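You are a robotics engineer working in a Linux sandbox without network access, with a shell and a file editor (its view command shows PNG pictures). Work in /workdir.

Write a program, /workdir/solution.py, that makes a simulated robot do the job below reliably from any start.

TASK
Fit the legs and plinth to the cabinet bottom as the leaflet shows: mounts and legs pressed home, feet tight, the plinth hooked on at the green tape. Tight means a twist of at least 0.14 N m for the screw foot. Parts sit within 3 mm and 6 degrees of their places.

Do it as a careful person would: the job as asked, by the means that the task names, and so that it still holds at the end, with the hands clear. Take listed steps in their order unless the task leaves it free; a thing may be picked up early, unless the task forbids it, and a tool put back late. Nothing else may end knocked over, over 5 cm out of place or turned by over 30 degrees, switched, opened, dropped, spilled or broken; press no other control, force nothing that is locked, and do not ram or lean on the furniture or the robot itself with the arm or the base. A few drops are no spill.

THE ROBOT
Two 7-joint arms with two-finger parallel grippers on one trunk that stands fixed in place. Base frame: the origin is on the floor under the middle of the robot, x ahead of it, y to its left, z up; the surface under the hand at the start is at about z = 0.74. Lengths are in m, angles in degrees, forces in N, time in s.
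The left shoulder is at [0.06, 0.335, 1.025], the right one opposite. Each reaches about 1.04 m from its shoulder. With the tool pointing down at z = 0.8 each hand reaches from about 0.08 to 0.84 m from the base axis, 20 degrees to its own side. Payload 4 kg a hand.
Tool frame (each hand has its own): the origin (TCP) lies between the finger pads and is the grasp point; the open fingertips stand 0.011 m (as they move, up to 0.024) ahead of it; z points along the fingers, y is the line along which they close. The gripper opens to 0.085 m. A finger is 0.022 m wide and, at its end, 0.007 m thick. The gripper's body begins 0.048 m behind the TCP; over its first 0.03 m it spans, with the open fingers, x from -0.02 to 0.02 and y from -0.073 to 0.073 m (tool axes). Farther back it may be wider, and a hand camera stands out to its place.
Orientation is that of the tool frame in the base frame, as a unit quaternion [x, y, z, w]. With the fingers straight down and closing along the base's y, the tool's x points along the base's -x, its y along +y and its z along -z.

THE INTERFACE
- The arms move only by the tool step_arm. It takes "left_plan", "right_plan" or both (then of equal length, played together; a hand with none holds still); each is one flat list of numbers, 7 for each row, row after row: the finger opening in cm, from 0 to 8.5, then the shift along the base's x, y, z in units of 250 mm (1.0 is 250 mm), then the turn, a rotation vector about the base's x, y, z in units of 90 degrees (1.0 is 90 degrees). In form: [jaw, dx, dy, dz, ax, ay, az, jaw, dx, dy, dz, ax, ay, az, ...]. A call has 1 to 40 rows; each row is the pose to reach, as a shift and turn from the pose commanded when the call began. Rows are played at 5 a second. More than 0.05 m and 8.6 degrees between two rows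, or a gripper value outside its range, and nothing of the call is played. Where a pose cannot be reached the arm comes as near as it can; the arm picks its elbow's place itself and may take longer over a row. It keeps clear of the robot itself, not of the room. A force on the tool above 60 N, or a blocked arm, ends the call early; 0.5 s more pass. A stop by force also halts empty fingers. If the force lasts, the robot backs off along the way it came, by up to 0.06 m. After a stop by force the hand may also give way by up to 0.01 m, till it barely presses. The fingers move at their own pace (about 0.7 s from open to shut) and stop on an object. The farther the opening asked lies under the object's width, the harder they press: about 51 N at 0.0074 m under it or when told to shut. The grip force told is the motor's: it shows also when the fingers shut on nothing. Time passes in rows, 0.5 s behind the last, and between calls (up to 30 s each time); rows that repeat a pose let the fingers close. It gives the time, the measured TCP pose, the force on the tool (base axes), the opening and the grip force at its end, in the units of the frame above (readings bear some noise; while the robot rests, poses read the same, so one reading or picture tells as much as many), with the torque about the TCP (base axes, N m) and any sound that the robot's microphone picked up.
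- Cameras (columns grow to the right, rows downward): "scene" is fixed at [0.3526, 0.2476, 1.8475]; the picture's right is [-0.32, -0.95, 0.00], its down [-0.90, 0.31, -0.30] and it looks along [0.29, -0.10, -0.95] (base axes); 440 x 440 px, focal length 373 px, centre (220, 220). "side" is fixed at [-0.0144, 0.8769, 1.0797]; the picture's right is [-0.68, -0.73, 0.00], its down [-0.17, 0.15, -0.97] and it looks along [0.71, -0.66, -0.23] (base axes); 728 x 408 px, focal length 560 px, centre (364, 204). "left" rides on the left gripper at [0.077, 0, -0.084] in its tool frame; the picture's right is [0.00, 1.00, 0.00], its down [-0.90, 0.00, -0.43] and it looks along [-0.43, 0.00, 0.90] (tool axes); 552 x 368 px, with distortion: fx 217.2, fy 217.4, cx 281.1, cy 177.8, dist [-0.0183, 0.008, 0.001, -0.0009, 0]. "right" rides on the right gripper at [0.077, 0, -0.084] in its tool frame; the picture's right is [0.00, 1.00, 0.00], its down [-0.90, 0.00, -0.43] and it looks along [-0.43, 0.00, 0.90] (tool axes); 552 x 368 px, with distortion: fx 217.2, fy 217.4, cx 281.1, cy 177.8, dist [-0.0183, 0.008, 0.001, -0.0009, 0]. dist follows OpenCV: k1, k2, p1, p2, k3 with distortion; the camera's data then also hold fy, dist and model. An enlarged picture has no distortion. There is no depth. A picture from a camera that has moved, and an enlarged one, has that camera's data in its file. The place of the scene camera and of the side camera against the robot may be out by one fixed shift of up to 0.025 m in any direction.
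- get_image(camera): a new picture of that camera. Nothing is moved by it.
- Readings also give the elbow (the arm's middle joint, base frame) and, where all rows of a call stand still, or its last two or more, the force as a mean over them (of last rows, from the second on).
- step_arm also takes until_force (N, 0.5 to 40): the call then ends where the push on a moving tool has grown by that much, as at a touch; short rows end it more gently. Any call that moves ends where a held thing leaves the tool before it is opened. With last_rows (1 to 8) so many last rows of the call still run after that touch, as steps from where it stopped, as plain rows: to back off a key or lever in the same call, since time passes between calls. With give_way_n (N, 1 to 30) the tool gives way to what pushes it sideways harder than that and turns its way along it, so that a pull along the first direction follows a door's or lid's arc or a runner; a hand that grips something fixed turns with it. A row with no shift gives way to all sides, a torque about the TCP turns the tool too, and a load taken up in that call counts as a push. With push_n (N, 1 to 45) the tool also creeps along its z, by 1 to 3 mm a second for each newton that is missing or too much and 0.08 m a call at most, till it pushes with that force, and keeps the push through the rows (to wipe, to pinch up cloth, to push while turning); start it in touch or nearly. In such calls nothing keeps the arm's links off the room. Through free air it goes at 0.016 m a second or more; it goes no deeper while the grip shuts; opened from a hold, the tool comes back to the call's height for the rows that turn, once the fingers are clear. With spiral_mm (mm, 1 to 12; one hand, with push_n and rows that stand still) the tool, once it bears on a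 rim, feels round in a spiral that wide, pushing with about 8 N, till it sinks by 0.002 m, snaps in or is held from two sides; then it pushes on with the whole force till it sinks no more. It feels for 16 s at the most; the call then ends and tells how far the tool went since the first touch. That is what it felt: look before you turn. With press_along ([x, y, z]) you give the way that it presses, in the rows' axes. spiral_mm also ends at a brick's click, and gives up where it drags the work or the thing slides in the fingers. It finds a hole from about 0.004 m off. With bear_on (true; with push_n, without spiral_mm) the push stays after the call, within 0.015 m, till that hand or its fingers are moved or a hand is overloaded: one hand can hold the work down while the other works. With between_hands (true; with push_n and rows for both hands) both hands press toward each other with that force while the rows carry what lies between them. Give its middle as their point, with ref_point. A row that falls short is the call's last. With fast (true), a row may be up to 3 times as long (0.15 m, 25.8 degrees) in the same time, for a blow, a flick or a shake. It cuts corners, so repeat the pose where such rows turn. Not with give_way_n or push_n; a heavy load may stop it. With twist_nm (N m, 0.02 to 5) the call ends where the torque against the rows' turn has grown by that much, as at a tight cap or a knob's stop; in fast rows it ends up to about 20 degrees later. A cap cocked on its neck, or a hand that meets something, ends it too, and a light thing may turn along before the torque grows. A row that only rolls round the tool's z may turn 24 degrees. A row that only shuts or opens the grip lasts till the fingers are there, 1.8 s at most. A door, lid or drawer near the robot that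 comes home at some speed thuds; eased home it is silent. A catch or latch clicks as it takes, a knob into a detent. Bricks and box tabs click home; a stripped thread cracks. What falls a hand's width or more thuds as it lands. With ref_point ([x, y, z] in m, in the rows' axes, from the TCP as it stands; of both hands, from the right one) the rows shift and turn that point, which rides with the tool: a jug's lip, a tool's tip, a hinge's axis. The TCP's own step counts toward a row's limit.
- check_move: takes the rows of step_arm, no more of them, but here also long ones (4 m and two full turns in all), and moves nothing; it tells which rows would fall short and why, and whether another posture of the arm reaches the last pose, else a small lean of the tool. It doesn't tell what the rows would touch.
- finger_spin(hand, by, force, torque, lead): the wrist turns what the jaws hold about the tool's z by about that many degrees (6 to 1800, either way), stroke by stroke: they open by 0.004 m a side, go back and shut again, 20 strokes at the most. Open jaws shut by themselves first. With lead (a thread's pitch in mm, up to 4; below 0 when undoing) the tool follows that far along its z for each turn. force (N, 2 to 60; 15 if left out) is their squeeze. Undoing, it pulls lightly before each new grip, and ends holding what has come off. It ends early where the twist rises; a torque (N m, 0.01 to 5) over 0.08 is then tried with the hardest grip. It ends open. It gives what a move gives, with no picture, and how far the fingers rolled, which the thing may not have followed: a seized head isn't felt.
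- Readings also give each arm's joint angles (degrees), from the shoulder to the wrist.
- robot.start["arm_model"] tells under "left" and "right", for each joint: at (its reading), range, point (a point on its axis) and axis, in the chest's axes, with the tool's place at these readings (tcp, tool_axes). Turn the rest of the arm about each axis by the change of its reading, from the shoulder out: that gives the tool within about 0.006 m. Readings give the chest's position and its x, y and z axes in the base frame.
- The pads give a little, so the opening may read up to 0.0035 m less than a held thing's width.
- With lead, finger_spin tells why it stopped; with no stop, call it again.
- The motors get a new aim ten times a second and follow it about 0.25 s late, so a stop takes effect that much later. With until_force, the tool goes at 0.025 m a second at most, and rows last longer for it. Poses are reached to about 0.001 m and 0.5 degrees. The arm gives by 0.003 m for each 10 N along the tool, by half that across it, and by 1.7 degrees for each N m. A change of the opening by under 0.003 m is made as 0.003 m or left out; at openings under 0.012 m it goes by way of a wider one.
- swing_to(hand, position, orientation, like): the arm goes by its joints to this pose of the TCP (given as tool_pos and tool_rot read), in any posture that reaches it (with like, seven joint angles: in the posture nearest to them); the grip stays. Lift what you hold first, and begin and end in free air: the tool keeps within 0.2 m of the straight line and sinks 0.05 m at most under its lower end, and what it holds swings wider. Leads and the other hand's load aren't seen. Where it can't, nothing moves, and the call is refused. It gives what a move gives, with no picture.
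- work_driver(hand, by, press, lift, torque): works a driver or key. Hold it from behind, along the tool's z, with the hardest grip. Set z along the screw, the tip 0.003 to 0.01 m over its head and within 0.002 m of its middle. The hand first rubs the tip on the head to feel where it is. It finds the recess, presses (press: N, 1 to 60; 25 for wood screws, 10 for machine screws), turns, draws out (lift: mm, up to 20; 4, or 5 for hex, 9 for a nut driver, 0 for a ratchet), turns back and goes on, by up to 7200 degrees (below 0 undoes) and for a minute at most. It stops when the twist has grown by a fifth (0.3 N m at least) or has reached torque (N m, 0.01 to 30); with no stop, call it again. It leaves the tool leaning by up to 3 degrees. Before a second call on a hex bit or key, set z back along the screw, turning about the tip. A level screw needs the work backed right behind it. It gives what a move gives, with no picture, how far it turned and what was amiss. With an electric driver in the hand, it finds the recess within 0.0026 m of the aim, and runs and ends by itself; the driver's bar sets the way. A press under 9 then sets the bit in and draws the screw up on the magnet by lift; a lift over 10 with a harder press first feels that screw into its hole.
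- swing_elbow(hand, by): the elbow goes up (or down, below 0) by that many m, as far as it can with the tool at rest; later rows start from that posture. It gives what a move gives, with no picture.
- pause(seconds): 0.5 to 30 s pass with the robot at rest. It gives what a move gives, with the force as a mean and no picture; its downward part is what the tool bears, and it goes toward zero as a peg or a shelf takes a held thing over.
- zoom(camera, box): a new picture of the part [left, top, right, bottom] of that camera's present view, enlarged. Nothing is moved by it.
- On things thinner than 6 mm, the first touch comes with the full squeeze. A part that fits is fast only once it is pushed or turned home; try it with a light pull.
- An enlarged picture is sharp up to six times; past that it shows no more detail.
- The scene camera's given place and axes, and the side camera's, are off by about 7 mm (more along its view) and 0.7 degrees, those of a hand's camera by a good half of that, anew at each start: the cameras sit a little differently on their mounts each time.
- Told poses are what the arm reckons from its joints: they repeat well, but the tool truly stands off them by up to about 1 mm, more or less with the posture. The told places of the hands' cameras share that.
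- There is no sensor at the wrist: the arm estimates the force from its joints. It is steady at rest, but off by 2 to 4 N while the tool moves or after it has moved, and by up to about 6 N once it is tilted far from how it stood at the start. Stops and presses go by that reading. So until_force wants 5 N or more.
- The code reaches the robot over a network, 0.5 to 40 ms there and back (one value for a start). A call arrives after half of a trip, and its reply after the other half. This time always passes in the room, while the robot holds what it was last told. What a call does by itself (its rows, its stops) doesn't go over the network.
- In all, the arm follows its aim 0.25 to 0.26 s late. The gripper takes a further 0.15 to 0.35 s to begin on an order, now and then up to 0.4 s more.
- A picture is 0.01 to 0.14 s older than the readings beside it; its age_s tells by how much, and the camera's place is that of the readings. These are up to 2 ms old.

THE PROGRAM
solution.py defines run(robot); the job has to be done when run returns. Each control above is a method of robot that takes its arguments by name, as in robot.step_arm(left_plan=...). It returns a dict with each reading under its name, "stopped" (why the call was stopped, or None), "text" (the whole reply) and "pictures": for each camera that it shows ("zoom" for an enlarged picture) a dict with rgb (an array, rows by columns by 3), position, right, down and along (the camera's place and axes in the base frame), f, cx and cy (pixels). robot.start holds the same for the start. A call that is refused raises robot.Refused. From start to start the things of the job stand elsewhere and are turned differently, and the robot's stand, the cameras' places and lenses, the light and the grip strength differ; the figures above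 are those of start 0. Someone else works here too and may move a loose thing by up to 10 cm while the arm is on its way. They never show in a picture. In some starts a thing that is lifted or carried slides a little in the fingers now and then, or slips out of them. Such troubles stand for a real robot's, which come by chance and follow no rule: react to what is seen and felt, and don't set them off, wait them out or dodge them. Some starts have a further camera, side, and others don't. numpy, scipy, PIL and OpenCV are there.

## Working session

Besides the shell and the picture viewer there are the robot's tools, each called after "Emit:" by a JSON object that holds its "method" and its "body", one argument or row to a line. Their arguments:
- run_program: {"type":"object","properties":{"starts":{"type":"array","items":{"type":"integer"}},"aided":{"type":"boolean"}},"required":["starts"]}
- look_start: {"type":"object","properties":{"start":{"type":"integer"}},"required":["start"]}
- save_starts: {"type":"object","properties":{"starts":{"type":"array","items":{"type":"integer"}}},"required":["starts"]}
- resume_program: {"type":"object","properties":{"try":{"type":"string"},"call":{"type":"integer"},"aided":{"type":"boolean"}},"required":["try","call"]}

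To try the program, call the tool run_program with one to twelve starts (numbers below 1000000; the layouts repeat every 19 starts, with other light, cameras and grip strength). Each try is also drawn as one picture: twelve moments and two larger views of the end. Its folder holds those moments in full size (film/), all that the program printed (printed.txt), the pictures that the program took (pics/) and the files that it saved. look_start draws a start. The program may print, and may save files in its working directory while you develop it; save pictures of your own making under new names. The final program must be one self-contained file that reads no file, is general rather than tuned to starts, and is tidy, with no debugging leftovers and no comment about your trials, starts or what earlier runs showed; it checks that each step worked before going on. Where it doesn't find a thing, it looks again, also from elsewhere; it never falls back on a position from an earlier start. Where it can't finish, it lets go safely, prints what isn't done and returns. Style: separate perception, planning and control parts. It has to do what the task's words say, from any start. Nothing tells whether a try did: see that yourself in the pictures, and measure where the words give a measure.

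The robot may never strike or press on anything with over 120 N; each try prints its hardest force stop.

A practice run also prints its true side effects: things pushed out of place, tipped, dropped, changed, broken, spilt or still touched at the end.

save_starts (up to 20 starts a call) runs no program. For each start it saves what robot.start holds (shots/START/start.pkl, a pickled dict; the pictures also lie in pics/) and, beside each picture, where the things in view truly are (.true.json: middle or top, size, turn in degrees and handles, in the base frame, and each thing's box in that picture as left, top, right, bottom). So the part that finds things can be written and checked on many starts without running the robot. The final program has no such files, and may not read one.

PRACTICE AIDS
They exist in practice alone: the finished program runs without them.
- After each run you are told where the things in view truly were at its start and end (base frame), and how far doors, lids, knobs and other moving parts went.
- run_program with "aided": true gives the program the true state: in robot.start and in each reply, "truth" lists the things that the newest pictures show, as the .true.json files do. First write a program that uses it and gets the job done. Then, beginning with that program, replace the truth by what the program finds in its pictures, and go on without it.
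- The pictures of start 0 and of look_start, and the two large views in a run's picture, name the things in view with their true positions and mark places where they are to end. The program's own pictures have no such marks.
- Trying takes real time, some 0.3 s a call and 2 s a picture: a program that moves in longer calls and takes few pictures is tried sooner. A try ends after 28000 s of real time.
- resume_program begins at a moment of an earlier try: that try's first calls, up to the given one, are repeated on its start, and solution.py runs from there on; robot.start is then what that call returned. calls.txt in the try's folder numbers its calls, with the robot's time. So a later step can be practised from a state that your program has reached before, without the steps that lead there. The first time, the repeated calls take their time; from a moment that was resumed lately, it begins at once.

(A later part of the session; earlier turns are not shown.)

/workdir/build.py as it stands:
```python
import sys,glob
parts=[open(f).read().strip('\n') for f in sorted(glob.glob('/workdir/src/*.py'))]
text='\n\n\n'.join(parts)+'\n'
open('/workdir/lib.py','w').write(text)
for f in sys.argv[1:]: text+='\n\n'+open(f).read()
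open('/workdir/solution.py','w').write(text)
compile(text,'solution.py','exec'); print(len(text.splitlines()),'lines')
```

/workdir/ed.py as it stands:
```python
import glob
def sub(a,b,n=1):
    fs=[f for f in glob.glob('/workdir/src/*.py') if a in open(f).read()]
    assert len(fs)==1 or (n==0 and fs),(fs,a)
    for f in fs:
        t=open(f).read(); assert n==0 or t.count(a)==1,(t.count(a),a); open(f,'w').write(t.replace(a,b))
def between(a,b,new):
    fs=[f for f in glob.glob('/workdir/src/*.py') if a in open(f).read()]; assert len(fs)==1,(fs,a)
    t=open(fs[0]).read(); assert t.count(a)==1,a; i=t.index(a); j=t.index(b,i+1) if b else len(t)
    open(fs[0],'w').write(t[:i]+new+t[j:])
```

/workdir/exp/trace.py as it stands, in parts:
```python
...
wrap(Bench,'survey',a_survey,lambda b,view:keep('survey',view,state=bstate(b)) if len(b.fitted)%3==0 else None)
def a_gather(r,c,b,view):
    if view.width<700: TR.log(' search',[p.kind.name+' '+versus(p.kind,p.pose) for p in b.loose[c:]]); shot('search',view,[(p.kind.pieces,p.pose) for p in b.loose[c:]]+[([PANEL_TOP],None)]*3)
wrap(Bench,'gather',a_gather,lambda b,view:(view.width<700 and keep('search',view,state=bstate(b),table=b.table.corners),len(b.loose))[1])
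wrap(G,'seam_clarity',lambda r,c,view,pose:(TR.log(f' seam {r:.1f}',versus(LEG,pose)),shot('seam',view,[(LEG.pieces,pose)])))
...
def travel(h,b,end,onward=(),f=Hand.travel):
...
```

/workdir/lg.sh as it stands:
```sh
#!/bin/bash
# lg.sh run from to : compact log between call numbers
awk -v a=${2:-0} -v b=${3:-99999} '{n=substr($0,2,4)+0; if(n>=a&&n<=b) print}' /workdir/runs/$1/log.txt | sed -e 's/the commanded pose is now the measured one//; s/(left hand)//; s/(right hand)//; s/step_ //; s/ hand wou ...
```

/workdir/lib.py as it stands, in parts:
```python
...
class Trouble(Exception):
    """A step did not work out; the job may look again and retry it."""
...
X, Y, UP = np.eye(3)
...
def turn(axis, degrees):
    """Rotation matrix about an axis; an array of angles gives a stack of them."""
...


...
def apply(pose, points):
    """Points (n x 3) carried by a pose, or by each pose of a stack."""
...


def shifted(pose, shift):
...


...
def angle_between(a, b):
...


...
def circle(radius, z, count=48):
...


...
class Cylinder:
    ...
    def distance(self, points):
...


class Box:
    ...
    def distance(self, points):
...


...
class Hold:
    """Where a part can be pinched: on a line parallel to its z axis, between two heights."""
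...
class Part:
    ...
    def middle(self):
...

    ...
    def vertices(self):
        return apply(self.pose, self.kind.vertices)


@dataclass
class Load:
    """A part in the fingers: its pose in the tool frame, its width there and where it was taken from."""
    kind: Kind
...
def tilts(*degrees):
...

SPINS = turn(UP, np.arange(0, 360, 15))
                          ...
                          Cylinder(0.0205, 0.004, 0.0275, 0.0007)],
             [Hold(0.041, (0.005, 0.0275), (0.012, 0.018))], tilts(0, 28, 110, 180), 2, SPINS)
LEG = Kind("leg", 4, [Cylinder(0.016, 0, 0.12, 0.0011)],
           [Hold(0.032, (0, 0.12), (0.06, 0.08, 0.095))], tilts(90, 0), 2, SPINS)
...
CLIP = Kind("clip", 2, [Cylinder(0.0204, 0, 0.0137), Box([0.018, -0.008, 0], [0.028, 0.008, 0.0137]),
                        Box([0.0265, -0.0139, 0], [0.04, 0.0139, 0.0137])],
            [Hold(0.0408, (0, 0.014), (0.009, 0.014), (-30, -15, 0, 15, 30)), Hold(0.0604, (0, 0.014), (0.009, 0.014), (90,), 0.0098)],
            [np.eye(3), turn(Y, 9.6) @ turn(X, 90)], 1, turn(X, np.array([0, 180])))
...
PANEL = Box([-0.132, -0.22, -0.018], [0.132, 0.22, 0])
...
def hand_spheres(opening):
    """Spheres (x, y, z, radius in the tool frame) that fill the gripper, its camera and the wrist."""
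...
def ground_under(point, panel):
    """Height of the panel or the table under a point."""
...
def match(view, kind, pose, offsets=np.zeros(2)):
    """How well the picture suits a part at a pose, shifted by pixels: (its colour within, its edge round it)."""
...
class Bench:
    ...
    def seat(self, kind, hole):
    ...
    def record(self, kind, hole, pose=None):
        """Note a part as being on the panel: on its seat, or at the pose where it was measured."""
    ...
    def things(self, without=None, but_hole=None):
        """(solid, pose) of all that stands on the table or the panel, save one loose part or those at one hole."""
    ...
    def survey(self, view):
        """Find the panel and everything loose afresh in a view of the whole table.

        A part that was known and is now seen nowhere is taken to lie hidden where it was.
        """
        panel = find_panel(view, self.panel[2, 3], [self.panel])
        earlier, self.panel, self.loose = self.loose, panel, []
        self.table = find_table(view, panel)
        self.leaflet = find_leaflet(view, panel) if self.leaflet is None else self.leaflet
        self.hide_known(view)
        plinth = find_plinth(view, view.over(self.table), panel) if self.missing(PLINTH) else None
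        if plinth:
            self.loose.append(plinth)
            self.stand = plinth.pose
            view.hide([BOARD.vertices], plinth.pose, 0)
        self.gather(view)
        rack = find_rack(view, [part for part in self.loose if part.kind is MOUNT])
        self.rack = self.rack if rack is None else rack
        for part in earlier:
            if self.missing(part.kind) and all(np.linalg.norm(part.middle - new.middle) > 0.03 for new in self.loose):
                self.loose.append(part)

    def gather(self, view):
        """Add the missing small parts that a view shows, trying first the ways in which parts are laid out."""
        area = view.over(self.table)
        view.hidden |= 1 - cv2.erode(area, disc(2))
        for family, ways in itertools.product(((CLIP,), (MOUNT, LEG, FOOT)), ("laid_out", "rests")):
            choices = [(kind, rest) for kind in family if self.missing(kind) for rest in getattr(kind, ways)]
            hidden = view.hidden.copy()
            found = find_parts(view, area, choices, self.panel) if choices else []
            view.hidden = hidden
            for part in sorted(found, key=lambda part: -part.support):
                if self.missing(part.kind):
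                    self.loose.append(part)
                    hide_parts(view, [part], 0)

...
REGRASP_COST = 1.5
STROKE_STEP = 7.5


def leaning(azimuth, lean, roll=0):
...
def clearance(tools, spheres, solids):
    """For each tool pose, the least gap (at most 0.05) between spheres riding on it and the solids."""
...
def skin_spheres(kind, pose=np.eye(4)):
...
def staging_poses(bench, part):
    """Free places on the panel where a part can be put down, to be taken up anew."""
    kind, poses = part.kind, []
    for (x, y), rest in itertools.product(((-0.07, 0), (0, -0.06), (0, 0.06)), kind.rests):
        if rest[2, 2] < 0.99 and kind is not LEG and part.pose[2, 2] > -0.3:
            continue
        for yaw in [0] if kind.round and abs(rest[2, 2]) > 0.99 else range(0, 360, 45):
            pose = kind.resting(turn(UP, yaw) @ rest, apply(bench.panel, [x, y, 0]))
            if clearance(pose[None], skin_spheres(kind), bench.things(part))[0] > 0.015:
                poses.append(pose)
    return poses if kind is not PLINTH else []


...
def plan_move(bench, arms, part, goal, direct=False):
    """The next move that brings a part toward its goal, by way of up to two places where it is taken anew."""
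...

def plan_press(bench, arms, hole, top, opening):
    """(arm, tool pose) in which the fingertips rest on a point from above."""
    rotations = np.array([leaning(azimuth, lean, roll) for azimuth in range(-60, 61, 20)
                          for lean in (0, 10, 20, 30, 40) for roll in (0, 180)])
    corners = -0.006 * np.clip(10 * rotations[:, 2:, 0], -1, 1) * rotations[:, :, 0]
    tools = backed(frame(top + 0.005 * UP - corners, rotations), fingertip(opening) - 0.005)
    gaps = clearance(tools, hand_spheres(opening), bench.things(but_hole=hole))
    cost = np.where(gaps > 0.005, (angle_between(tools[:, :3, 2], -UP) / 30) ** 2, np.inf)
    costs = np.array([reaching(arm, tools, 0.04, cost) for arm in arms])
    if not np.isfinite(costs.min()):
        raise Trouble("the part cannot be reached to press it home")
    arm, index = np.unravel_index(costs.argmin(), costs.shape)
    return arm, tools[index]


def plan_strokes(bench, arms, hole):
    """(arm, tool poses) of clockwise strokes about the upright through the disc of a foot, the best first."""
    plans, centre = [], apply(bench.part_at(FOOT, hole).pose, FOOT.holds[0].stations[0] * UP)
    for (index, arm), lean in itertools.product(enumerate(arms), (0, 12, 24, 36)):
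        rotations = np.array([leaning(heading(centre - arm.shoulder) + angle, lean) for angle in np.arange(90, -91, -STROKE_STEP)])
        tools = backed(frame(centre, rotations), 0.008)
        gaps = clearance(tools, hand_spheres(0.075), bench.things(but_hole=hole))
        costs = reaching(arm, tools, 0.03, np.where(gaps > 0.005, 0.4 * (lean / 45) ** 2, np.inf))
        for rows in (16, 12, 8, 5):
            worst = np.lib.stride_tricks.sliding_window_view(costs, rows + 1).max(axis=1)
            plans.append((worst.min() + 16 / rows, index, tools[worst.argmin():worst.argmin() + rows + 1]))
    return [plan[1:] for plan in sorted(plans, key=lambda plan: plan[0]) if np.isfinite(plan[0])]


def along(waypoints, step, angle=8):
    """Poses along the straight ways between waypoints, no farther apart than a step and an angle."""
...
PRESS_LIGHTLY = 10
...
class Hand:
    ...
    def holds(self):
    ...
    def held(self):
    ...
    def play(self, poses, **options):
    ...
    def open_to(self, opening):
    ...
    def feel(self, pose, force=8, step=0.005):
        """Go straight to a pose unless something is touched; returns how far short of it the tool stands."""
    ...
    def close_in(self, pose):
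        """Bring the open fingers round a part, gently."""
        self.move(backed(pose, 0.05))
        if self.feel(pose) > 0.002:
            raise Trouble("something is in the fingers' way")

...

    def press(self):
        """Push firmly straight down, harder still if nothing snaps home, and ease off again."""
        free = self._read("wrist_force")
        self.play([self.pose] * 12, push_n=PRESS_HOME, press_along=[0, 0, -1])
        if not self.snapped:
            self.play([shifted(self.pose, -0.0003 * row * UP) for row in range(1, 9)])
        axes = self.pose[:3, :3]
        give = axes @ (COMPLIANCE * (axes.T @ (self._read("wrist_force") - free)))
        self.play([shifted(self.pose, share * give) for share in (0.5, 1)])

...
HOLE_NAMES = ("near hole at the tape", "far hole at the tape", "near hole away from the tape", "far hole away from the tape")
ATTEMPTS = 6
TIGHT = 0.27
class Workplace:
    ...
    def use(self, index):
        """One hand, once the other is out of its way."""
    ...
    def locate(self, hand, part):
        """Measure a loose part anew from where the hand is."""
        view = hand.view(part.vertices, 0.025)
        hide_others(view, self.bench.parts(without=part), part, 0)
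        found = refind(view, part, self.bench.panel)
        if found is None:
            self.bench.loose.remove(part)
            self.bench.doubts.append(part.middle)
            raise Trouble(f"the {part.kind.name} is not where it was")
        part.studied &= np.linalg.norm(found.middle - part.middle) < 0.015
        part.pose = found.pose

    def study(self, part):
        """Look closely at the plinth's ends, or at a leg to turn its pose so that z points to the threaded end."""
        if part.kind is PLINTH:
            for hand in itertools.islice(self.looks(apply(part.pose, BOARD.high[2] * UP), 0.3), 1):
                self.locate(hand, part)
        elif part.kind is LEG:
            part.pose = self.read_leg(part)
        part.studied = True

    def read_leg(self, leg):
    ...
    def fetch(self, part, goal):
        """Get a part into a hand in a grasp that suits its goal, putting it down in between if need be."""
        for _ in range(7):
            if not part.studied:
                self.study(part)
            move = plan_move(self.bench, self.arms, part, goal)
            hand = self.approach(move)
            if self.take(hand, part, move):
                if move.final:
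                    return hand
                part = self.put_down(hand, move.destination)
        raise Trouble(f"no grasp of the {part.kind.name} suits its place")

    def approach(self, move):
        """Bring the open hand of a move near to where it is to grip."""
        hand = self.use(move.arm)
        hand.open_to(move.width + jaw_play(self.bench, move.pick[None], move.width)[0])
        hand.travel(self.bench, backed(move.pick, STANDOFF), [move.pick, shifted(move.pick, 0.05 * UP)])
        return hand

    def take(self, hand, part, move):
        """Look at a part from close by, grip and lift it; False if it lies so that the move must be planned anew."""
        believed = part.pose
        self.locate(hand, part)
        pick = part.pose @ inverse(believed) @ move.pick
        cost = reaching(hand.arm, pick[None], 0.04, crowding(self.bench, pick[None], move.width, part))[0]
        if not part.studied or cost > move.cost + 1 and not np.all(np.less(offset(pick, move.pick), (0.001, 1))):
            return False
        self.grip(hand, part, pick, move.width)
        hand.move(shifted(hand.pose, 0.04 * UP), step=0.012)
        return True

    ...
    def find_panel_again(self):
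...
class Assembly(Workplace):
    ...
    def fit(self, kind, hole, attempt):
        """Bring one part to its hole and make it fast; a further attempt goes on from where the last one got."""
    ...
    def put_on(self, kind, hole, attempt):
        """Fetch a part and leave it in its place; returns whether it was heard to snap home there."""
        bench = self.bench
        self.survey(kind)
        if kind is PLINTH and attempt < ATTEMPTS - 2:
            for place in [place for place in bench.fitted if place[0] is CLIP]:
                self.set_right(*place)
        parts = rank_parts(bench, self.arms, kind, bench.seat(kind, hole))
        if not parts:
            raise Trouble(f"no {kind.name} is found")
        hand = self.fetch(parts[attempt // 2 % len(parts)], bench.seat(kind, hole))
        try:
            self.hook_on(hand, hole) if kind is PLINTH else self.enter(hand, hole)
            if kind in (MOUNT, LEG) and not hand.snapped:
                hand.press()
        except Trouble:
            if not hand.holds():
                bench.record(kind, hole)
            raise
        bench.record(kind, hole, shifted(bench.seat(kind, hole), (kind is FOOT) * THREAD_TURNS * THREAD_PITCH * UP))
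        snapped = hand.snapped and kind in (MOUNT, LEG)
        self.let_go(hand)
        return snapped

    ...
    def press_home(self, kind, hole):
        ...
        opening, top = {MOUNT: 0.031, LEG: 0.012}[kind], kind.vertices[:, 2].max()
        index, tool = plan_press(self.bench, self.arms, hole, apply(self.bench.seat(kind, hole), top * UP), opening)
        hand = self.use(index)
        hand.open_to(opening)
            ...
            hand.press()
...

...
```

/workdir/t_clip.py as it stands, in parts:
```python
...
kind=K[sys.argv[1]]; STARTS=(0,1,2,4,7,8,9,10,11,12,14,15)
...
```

```bash
cd /workdir && cat src/30_finding.py
```

```text
COLOUR = {MOUNT: greyness, LEG: greyness, FOOT: greyness, CLIP: blueness}
EDGE = {MOUNT: grey_edge, LEG: grey_edge, FOOT: grey_edge, CLIP: blue_edge, PLINTH: bright_edge}


def stitch(pictures, scale):
    """One large picture from a whole view (the first) and enlarged parts of it, with their exposure evened out."""
    whole = pictures[0]
    height, width = np.shape(whole["rgb"])[:2]
    large = dict(whole, f=whole["f"] * scale, cx=whole["cx"] * scale, cy=whole["cy"] * scale)
    canvas = None
    for picture in pictures:
        ratio = large["f"] / picture["f"]
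        shift = [large[key] - 0.5 - ratio * (picture[key] - 0.5) for key in ("cx", "cy")]
        source = np.dstack([picture["rgb"], np.ones(np.shape(picture["rgb"])[:2])]).astype(np.float32)
        layer = cv2.warpAffine(source, np.column_stack([ratio * np.eye(2), shift]), (width * scale, height * scale))
        inside = layer[..., 3] > 0.3
        colours = layer[inside][:, :3] / layer[inside][:, 3:]
        if canvas is None:
            canvas = layer[..., :3].copy()
        canvas[inside] = colours * canvas[inside].mean(axis=0, dtype=float) / colours.mean(axis=0, dtype=float)
    return dict(large, rgb=canvas)


def hide_parts(view, parts, border=0.002):
    for part in parts:
        view.hide([solid.vertices for solid in part.kind.solids], part.pose, border)


def screens(part, view, target):
    """Whether a part stands between the camera and a target part."""
    rays = view.eye + np.linspace(0, 1, 60)[:, None, None] * (apply(target.pose, target.kind.skin) - view.eye)
    return part.kind.distance(apply(inverse(part.pose), rays)).min() < 0.004


def hide_others(view, parts, target, border):
    """Rule out the parts that screen a target or could be mistaken for it."""
    hide_parts(view, [part for part in parts if EDGE[part.kind] is EDGE[target.kind] or screens(part, view, target)], border)


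def disc(radius):
    return cv2.getStructuringElement(cv2.MORPH_ELLIPSE, (2 * int(radius) + 1,) * 2)


def patches(mask, opening, least_area):
    """Outlines of the patches of a mask that are wider than twice the opening and large enough (pixels)."""
    mask = cv2.morphologyEx(mask.astype(np.uint8), cv2.MORPH_OPEN, disc(opening))
    contours = cv2.findContours(mask, cv2.RETR_EXTERNAL, cv2.CHAIN_APPROX_SIMPLE)[0]
    return [contour[:, 0] for contour in contours if cv2.contourArea(contour) > least_area]


def rectangle(view, patch, z):
    """(pose with x along its longer side, length, width) of the least rectangle round a patch at height z."""
    corners = cv2.boxPoints(cv2.minAreaRect(view.on_level(patch, z)[:, :2].astype(np.float32)))
    across, along = sorted([corners[1] - corners[0], corners[2] - corners[1]], key=np.linalg.norm)
    return frame([*corners.mean(axis=0), z], turn(UP, heading(along))), np.linalg.norm(along), np.linalg.norm(across)


def is_green(colour):
    return (colour[..., 1] > 1.25 * colour[..., 0]) & (colour[..., 1] > 1.1 * colour[..., 2])


def tape_share(view, panel):
    """How much of the strip between the two front holes of a panel at this pose is green."""
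    strip = [[x, HOLES[0][1] + y, 0] for x in np.linspace(-0.045, 0.045, 19) for y in np.linspace(-0.02, 0.02, 9)]
    return np.mean(is_green(view.sample(view.colours, view.project(apply(panel, strip)))))


def find_panel(view, z, known=()):
    """Pose of the panel's top at height z, with the green tape on its -y side. Known poses are tried as well."""
    whiteness, scale = cv2.blur(view.colours.min(axis=2), (3, 3)), view.scale_on(z)
    white, starts = np.percentile(whiteness, 98.5), list(known)
    tape = cv2.dilate((is_green(view.colours) & (view.colours[..., 1] > 0.55 * white)).astype(np.uint8), disc(0.006 * scale))
    for share in (0.6, 0.7, 0.8, 0.88, 0.95):
        for patch in patches((whiteness > share * white) | tape, 0.008 * scale, 0.04 * scale ** 2):
            pose, length, width = rectangle(view, patch, z)
            if np.allclose([width, length], 2 * PANEL.high[:2], rtol=0.1):
                starts += [pose @ frame(rotation=turn(UP, angle)) for angle in (90, -90)]
    fits = [fit_outline([view], [PANEL_TOP], bright_edge, pose, [0.01, 0.01, 0.01, 0, 0, 3], 0.012)
            for pose in starts if tape_share(view, pose) > 0.05]
    best = max(fits, key=lambda fit: fit.support, default=None)
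    if best is None or best.support < 0.5:
        raise Trouble("the panel is not seen")
    return frame(view.on_level(view.project(best.pose[:3, 3]), z), best.pose[:3, :3])


def panel_white(view, panel):
    return np.median(view.sample(view.colours, view.project(apply(panel, circle(0.1, 0)))))


def find_table(view, panel):
    """The part of the table top that the arms can reach: a block round the wood that the panel lies on."""
    scale, top = view.scale_on(panel[2, 3]), panel[2, 3] + PANEL.low[2]
    colours = cv2.blur(view.colours, (5, 5))
    wood = (warmth(colours) > 0.3) & (colours[..., 0] > 1.08 * colours[..., 1]) & (colours[..., 0] > 80)
    mask = wood & view.over(WORK_AREA) | cv2.dilate(view.cover([PANEL.vertices], panel), disc(0.005 * scale))
    middle = view.project(panel[:3, 3]).tolist()
    patch = max(patches(mask, 0.006 * scale, 0), key=lambda patch: cv2.pointPolygonTest(patch, middle, True))
    return Block(view.on_level(patch, top)[:, :2], 0, top)


def ground_under(point, panel):
    """Height of the panel or the table under a point."""
    on_panel = np.all(abs(apply(inverse(panel), point)[:2]) < PANEL.high[:2])
    return panel[2, 3] + (0 if on_panel else PANEL.low[2])


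def headings(kind, rest):
    """The turns about the upright in which a part lying in this way looks different."""
    if kind.round and abs(rest[2, 2]) > 0.99:
        return [0]
    return {LEG: range(0, 180, 12), CLIP: range(0, 360, 15)}.get(kind, range(0, 360, 30))


def match(view, kind, pose, offsets=np.zeros(2)):
    """How well the picture suits a part at a pose, shifted by pixels: (its colour within, its edge round it)."""
    points, normals = outline(view, kind.pieces, pose, 60)
    pixels, gap = view.project(apply(pose, points)) + offsets, 0.0025 * view.pixels_per_metre(pose[:3, 3]) * normals
    inside, outside, shown = view.sample(view.colours, pixels - gap), view.sample(view.colours, pixels + gap), view.shows(pixels)
    colour = COLOUR[kind](inside)
    edge = np.maximum(colour * (1 - 0.7 * COLOUR[kind](outside)), EDGE[kind](inside, outside))
    return np.where(shown, colour, 1).mean(axis=-1), np.where(shown, edge, 0.4).mean(axis=-1)


def guesses(view, seed, kind, rest, panel):
    """(score, pose) of the part lying in one way over the seed pixel, for each heading, best first."""
    spot = view.on_level(seed, panel[2, 3])
    spot[2] = ground_under(spot, panel)
    steps = np.linspace(-1, 1, 25) * view.pixels_per_metre(spot) * (0.048 if kind is LEG else 0.03)
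    grid, found = np.stack(np.meshgrid(steps, steps), axis=-1).reshape(-1, 1, 2), []
    for yaw in headings(kind, rest):
        pose = kind.resting(turn(UP, yaw) @ rest, spot)
        centre = apply(pose, np.vstack(kind.pieces).mean(axis=0))
        pose = shifted(pose, view.on_level(seed, centre[2]) - centre)
        points, normals = outline(view, kind.pieces, pose, 60)
        offsets = grid[np.mean(np.sum((view.project(apply(pose, points)) + grid - seed) * normals, axis=2) > 0, axis=1) > 0.75]
        if len(offsets):
            scores = match(view, kind, pose, offsets)[1]
            moved = view.on_level(seed + offsets[scores.argmax(), 0], centre[2]) - view.on_level(seed, centre[2])
            found.append((scores.max(), shifted(pose, moved)))
    return sorted(found, key=lambda guess: -guess[0])


def fit_resting(views, kind, pose, reach):
    """Fit a part that lies on a level surface: it may be shifted and turned about the upright."""
    return fit_outline(views, kind.pieces, EDGE[kind], pose, [0.01, 0.01, 0.002 if kind is MOUNT else 0.0005, 0, 0, 10], reach)


def looks_plain(view, centre):
    """Whether the brightness is even round a point, as on a foot's disc and not on a mount's rim and hollow."""
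    pixels = view.project(centre + np.vstack([circle(radius, 0) for radius in np.linspace(0.004, 0.018, 6)]))
    shown = view.shows(pixels)
    if shown.sum() < 30:
        return True
    values, basis = view.sample(view.colours, pixels).mean(axis=1)[shown], np.column_stack([pixels, shown])[shown]
    rest = values - basis @ np.linalg.lstsq(basis, values, rcond=None)[0]
    return np.mean(abs(rest)) < 0.032 * np.median(values)


def identify(view, seed, choices, panel):
    """The part that best explains the picture at the seed pixel, or None. choices: (kind, rest) pairs."""
    tries = [(score, kind, pose) for kind, rest in choices
             for score, pose in guesses(view, seed, kind, rest, panel)[:2]]
    top = max((score for score, _, _ in tries), default=0)
    best, best_score = None, 0.6
    for score, kind, pose in tries:
        if score < max(0.4, 0.75 * top):
            continue
        fit = fit_resting([view], kind, pose, 0.006)
        score = fit.support * min(1, fit.seen / (0.75 if kind is LEG else 0.45)) * (1.05 if fit.pose[2, 2] > 0.99 else 1)
        if kind in (MOUNT, FOOT) and fit.pose[2, 2] > 0.8:
            score *= 1 if looks_plain(view, apply(fit.pose, kind.middle + 0.008 * UP)) == (kind is FOOT) else 0.65
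        if score > best_score:
            best, best_score = Part(kind, fit.pose, score + 0.2 * fit.seen), score
    return best


def find_parts(view, area, choices, panel):
    """All parts of one colour in an area of the picture; each is then hidden in the view."""
    likeness, scale = COLOUR[choices[0][0]](view.colours), view.scale_on(panel[2, 3])
    mask = cv2.morphologyEx((likeness > 0.5).astype(np.uint8), cv2.MORPH_CLOSE, disc(0.002 * scale)) & area
    if choices[0][0] is CLIP:
        mask = cv2.morphologyEx(mask, cv2.MORPH_CLOSE, disc(0.018 * scale))
    depth = cv2.distanceTransform(mask & (view.hidden == 0), cv2.DIST_L2, 3) / scale
    depth[depth > 0.045] = 0
    found = []
    for _ in range(40):
        row, column = np.unravel_index(depth.argmax(), depth.shape)
        if depth[row, column] < (0.009 if choices[0][0].round else 0.005):
            break
        part = identify(view, np.array([column, row], float), choices, panel)
        cv2.circle(depth, (int(column), int(row)), int(max(0.025, 1.5 * depth[row, column]) * scale), 0, -1)
        if part:
            found.append(part)
            hide_parts(view, [part], 0)
            depth[view.hidden > 0] = 0
    return found


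def find_rack(view, mounts):
    """Pose of the top of the rack, from its row of mounts and empty holes; None if there is none."""
    places = np.array([mount.pose[:3, 3] for mount in mounts]).reshape(-1, 3)
    yaws, best, best_score = np.arange(0, 360, 1.0), None, 0.5
    for place, first in itertools.product(places, (0, 1)):
        holes = place + (np.arange(4) - first)[:, None] * RACK_PITCH * turn(UP, yaws)[:, None, :, 0]
        hole, wood = (view.sample(view.colours, view.project(holes[:, :, None] + circle(radius, 0, 12)))[..., 0]
                      for radius in (0.003, 0.015))
        nearest = np.linalg.norm((holes[:, :, None] - places)[..., :2], axis=-1).min(axis=-1)
        scores = np.minimum(hole.mean(axis=-1) / (np.percentile(wood, 25, axis=-1) + 1), nearest / 0.015)
        scores = np.where(scores.max(axis=1) < 0.75, scores.mean(axis=1), 1)
        if scores.min() < best_score:
            best_score = scores.min()
            best = frame(holes[scores.argmin()].mean(axis=0), turn(UP, yaws[scores.argmin()]))
    return best


def find_plinth(view, area, panel):
    """The plinth in its stand, from its bright top edge; its hooks face the panel. None if not seen."""
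    scale, white = view.scale_on(panel[2, 3]), panel_white(view, panel)
    bottom = panel[2, 3] + PANEL.low[2] - PLINTH_STAND.low[2]
    bright = (view.colours[..., 0] > 0.85 * white) & (view.colours[..., 2] > 0.68 * white) & (view.hidden == 0)
    best = None
    for patch in patches(bright & (cv2.dilate(area, disc(0.08 * scale)) > 0), 0.003 * scale, 0.002 * scale ** 2):
        top, length, _ = rectangle(view, patch, bottom + BOARD.high[2])
        if 0.2 < length < 0.33:
            fit = fit_resting([view], PLINTH, shifted(top, -BOARD.high[2] * UP), 0.02)
            if fit.support > (best.support if best else 0.6):
                facing = (panel[:3, 3] - fit.pose[:3, 3]) @ fit.pose[:3, 1] > 0
                best = Part(PLINTH, fit.pose @ frame(rotation=turn(UP, 0 if facing else 180)), fit.support)
    return best


def find_leaflet(view, panel):
    """Pose of the leaflet, which leans back on its stand, from the lower edge of its pale face; None if not seen."""
    scale, table = view.scale_on(panel[2, 3]), panel[2, 3] + PANEL.low[2]
    pale = (abs(warmth(view.colours)) < 0.33) & (view.colours.mean(axis=2) > 0.45 * panel_white(view, panel))
    pale = cv2.morphologyEx(pale.astype(np.uint8), cv2.MORPH_CLOSE, disc(0.003 * scale))
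    pale &= view.over(WORK_AREA) & (1 - cv2.dilate(view.cover([PANEL.vertices], panel), disc(0.006 * scale)))
    fits = []
    for patch in patches(pale, 0.003 * scale, 0.03 * scale ** 2):
        points = view.on_level(patch, table)[:, :2].astype(np.float32)
        corners = cv2.approxPolyDP(points[hull_of(points)], 0.01, True)[:, 0]
        left, right = max(zip(corners, np.roll(corners, -1, axis=0)), key=lambda edge: edge[0][1] - edge[1][1])
        across = unit(left - right) * LEAFLET.high[1]
        for middle in (left - across, right + across):
            pose = frame([*middle, table], turn(UP, heading(across) - 90) @ turn(Y, LEAFLET_LEAN))
            fits.append(fit_outline([view], [LEAFLET_FACE], bright_edge, pose, [0.01, 0.01, 0.01, 0, 0, 3], 0.02))
    best = max(fits, key=lambda fit: fit.support, default=None)
    return best.pose if best and best.support > 0.3 else None


def seam_clarity(view, pose):
    """How far a dark ring stands out of the noise where the thread of a leg at this pose would end."""
    radius, length = LEG.solids[0].radius, LEG.solids[0].top
    depths = np.arange(0.005, 0.034, 0.0001)
    rim = turn(UP, heading(apply(inverse(pose), view.eye)) + np.linspace(-65, 65, 60)) @ (radius * X)
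    pixels = view.project(apply(pose, rim[:, None] + (length - depths)[:, None] * UP))
    usable = view.shows(pixels).all(axis=1)
    if usable.sum() < 20:
        return 0.0
    values = np.log(view.sample(view.colours, pixels[usable]).mean(axis=2) + 5).mean(axis=0)
    dips = gaussian_filter1d(values, 10) - gaussian_filter1d(values, 1.5)
    near = abs(depths - THREAD_LENGTH) < 0.002
    return dips[near].max() / (dips[~near][10:-10].std() + 3e-4)


def reversed_leg(pose):
    return pose @ turned(np.eye(4), turn(X, 180), LEG.middle)


def refind(view, part, panel):
    """The part as it lies at or close by its known place, turned as little as may be; None if it is not there."""
    kind = part.kind
    fit = fit_resting([view], kind, part.pose, 0.008)
    if kind is PLINTH:
        return Part(kind, fit.pose, fit.support) if fit.support > 0.6 and fit.seen > 0.15 else None
    rests = [rest for rest in kind.rests if abs(angle_between(rest[:, 2], UP) - angle_between(part.pose[:3, 2], UP)) < 35]
    found = identify(view, view.project(part.middle), [(kind, rest) for rest in rests or kind.rests], panel)
    unmoved = Part(kind, fit.pose, fit.support + 0.2 * fit.seen)
    if fit.support > 0.4 and fit.seen > 0.3 and match(view, kind, fit.pose)[0] > 0.7:
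        found = found if found and found.support > unmoved.support + 0.05 else unmoved
    if found and kind.round:
        axis = found.pose[:3, 2] * (np.sign(found.pose[:3, 2] @ part.pose[:3, 2]) if kind is LEG else 1)
        rotation = alignment(part.pose[:3, 2], axis) @ part.pose[:3, :3]
        found.pose = frame(found.middle - rotation @ kind.middle, rotation)
    return found


def find_seated(view, kind, seat):
    """The pose of a part on its seat or a little above it, a clip's in any turn; None if it is not seen there."""
    if kind is PLINTH:
        starts, spread = [np.eye(4)], [0.005, 0.003, 0.003, 0, 0, 2]
    elif kind is CLIP:
        starts, spread = frame(rotation=turn(UP, np.arange(0, 360, 20))), [0.001, 0.001, 0.001, 0, 0, 10]
    else:
        starts, spread = frame([0 * UP, 0.009 * UP]), [0.001, 0.001, 0.004, 0, 0, 0]
    best = max((fit_outline([view], kind.pieces, EDGE[kind], seat @ start, spread, 0.008) for start in starts),
               key=lambda fit: fit.support)
    if best.support < 0.55 or best.seen < 0.25 or kind is CLIP and not view.shows(view.project(apply(best.pose, [SLOT]))).all():
        return None
    return frame([*(best.pose if kind is PLINTH else seat)[:2, 3], max(best.pose[2, 3], seat[2, 3])], best.pose[:3, :3])


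def find_held(view, kind, grasp):
    """A held part's pose in the tool frame, starting from where it is believed to be; None if it is not seen."""
    tool, best = view.told @ inverse(CAMERA_IN_TOOL), None
    for pitch, play, reach in ((0, 0.05, 0.003), (0, 6, 0.015), (-15, 6, 0.015), (15, 6, 0.015), (-35, 6, 0.015), (35, 6, 0.015)):
        start = tool @ turned(grasp, turn(Y, pitch), 0.01 * UP)
        spread = [0.004, 0.0005, 0.004, 0.2, play, 3 if kind is CLIP else 0.2]
        fit = fit_outline([view], kind.pieces, EDGE[kind], start, spread, reach, tool[:3, :3])
        if fit.seen > 0.1 and fit.support > (best.support + 0.1 if best else 0.55):
            best = fit
        if best and best.support > 0.85:
            break
    return inverse(tool) @ best.pose if best else None
```

```bash
cd /workdir && for s in 0 1 2 4 7 8 9 10 11 12 14 15; do echo "== $s"; grep -h -B1 "!!" runs/018_start$s/log.txt | grep -v "^--" | sed -e 's/  */ /g' | cut -c1-200 | head -24; done
```

```text
== 0
== 1
== 2
[ 120 195.6] refind mount sup 1.20 moved [-1.9 -0.2 5. ] err [-0.9 -0.2 -0.3] tilt 0.0/0 yaw 172.7/-90.0
[ 122 199.4] !! Trouble: something is in the fingers' way.
== 4
[ 225 337.7] refind leg sup 1.16 moved [-0.1 0.2 -0. ] err [-0.2 -0. 0.2] tilt 90.0/90 yaw -19.8/-20.0
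[ 228 342.9] !! Trouble: the fingers did not find the part.
[ 285 428.3] refind leg sup 1.19 moved [-0.1 0.5 -0.2] err [ 0.3 0.3 -0.2] tilt 90.0/90 yaw -37.1/53.0
[ 287 432.0] !! Trouble: something is in the fingers' way.
== 7
== 8
[ 433 652.9] step_ l {} [576.6 213.9 941. ] F [1.5, -2.0, 1.1] M [0.26, 0.09, 0.08] w 0.0312 | in row 7 (left hand): the held thing left the tool; the commanded pose is now the measured one | heard: t
[ 433 652.9] !! Trouble: the clip slipped out of the fingers.
[ 460 682.8] seated clip None
[ 460 682.8] !! Trouble: the clip is not seen on its place.
[ 470 694.6] survey panel err [-0.1 -0.4 -1.3] yaw 1.18/1.0 loose p c f f f f missing [0, 0, 0, 0, 0] leaflet True rack True
[ 470 694.6] !! Trouble: there is no way to take the clip to its place.
[ 475 694.6] survey panel err [-0.2 -0.4 -1.3] yaw 1.17/1.0 loose p c f f f f missing [0, 0, 0, 0, 0] leaflet True rack True
[ 475 694.6] !! Trouble: there is no way to take the clip to its place.
[ 480 694.6] survey panel err [-0.1 -0.4 -1.3] yaw 1.17/1.0 loose p c f f f f missing [0, 0, 0, 0, 0] leaflet True rack True
[ 480 694.6] !! Trouble: there is no way to take the clip to its place.
[ 485 694.6] survey panel err [-0.2 -0.4 -1.3] yaw 1.17/1.0 loose p c f f f f missing [0, 0, 0, 0, 0] leaflet True rack True
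[ 485 694.6] !! Trouble: there is no way to take the clip to its place.
[ 485 694.6] !! Not done: clip at the near hole at the tape; foot at the far hole at the tape; foot at the far hole away from the tape; foot at the near hole at the tape; foot at the near hole away fr
== 9
[ 319 491.5] refind leg None
[ 319 491.5] !! Trouble: the leg is not where it was.
[ 568 952.9] sight 3 True [0.1 0.2 0. ] panel err [-0.8 0.5 -0.4] yaw -1.43/-1.0
[ 570 957.7] !! Trouble: something is in the fingers' way.
[ 641 1103.4] twisted 17.2 of -20 False true 17 total 1062 z 0.88
[ 651 1113.2] !! Trouble: the foot does not get tight.
== 10
[ 129 203.3] step_ l {} [588.2 136.3 827.5] F [0.1, -0.5, -2.4] M [0.06, -0.1, -0.17] w 0.0291 | in row 16 (left hand): the held thing left the tool; the commanded pose is now the measured one | 
[ 129 203.3] !! Trouble: the mount slipped out of the fingers.
[ 156 231.2] seated mount None
[ 156 231.2] !! Trouble: the mount is not seen on its place.
[ 240 358.6] step_ l {} [559.1 480.5 917. ] F [-0.1, 1.7, -2.9] M [0.12, 0.05, 0.02] w 0.0216 | in row 4 (left hand): the held thing left the tool; the commanded pose is now the measured one | 
[ 240 358.6] !! Trouble: the leg slipped out of the fingers.
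[ 270 397.9] seated leg None
[ 270 397.9] !! Trouble: the leg is not seen on its place.
[ 806 1342.3] step_ r {} [ 841.4 -213.5 814.2] F [0.7, -0.1, 2.2] M [0.0, 0.23, -0.03] w 0.0435 | in row 4 (right hand): the held thing left the tool; the commanded pose is now the measured one | 
[ 806 1342.3] !! Trouble: the foot slipped out of the fingers.
== 11
== 12
[ 204 330.2] step_ l {} [826.6 457.3 886.3] F [-0.7, 1.0, -0.6] M [-0.04, -0.26, 0.1] w 0.0224 | in row 7 (left hand): the held thing left the tool; the commanded pose is now the measured one | heard:
[ 204 330.2] !! Trouble: the leg slipped out of the fingers.
[ 238 380.2] seated leg None
[ 238 380.2] !! Trouble: the leg is not seen on its place.
[ 394 629.4] step_ l {} [618.9 512.5 849.8] F [0.0, 0.8, -0.6] M [0.05, -0.04, -0.09] w 0.0224 | in row 7 (left hand): the held thing left the tool; the commanded pose is now the measured one | heard:
[ 394 629.4] !! Trouble: the leg slipped out of the fingers.
== 14
[ 127 188.5] step_ l {} [623.6 151.1 825.7] F [-0.6, 0.4, -0.1] M [0.07, -0.15, 0.07] w 0.0292 | in row 9 (left hand): the held thing left the tool; the commanded pose is now the measured one | 
[ 127 188.5] !! Trouble: the mount slipped out of the fingers.
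[ 154 218.0] seated mount None
[ 154 218.0] !! Trouble: the mount is not seen on its place.
[ 170 243.3] refind mount None
[ 170 243.3] !! Trouble: the mount is not where it was.
[ 290 432.6] step_ l {} [574.1 469.4 886. ] F [-0.6, 1.8, 0.4] M [-0.5, -0.08, -0.25] w 0.0219 | in row 4 (left hand): the held thing left the tool; the commanded pose is now the measured one | 
[ 290 432.6] !! Trouble: the leg slipped out of the fingers.
[ 317 460.7] seated leg None
[ 317 460.7] !! Trouble: the leg is not seen on its place.
[ 377 541.9] step_ l {} [580.5 478.1 803.5] F [-2.5, 0.5, -0.3] M [-0.41, -0.54, 0.17] w 0.0219 | in row 4 (left hand): the held thing left the tool; the commanded pose is now the measured one | 
[ 377 541.9] !! Trouble: the leg slipped out of the fingers.
[ 441 653.8] step_ l {} [622.1 101.5 852.5] F [-0.4, 0.3, 1.0] M [-0.08, -0.27, 0.07] w 0.0224 | in row 12 (left hand): the held thing left the tool; the commanded pose is now the measured one | heard
[ 441 653.8] !! Trouble: the leg slipped out of the fingers.
[ 535 788.8] survey panel err [-0.1 -0.2 -0.2] yaw 0.92/1.0 loose p c f f f f missing [0, 0, 0, 0, 0] leaflet True rack True
[ 535 788.8] !! Trouble: there is no way to take the clip to its place.
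[ 540 788.8] survey panel err [-0.1 -0.2 -0.2] yaw 0.92/1.0 loose p c f f f f missing [0, 0, 0, 0, 0] leaflet True rack True
[ 540 788.8] !! Trouble: there is no way to take the clip to its place.
[ 545 788.8] survey panel err [-0.1 -0.3 -0.2] yaw 0.92/1.0 loose p c f f f f missing [0, 0, 0, 0, 0] leaflet True rack True
[ 545 788.8] !! Trouble: there is no way to take the clip to its place.
[ 550 788.8] survey panel err [-0.1 -0.2 -0.2] yaw 0.92/1.0 loose p c f f f f missing [0, 0, 0, 0, 0] leaflet True rack True
[ 550 788.8] !! Trouble: there is no way to take the clip to its place.
[ 555 788.8] survey panel err [-0.1 -0.2 -0.2] yaw 0.92/1.0 loose p c f f f f missing [0, 0, 0, 0, 0] leaflet True rack True
[ 555 788.8] !! Trouble: there is no way to take the clip to its place.
== 15
```

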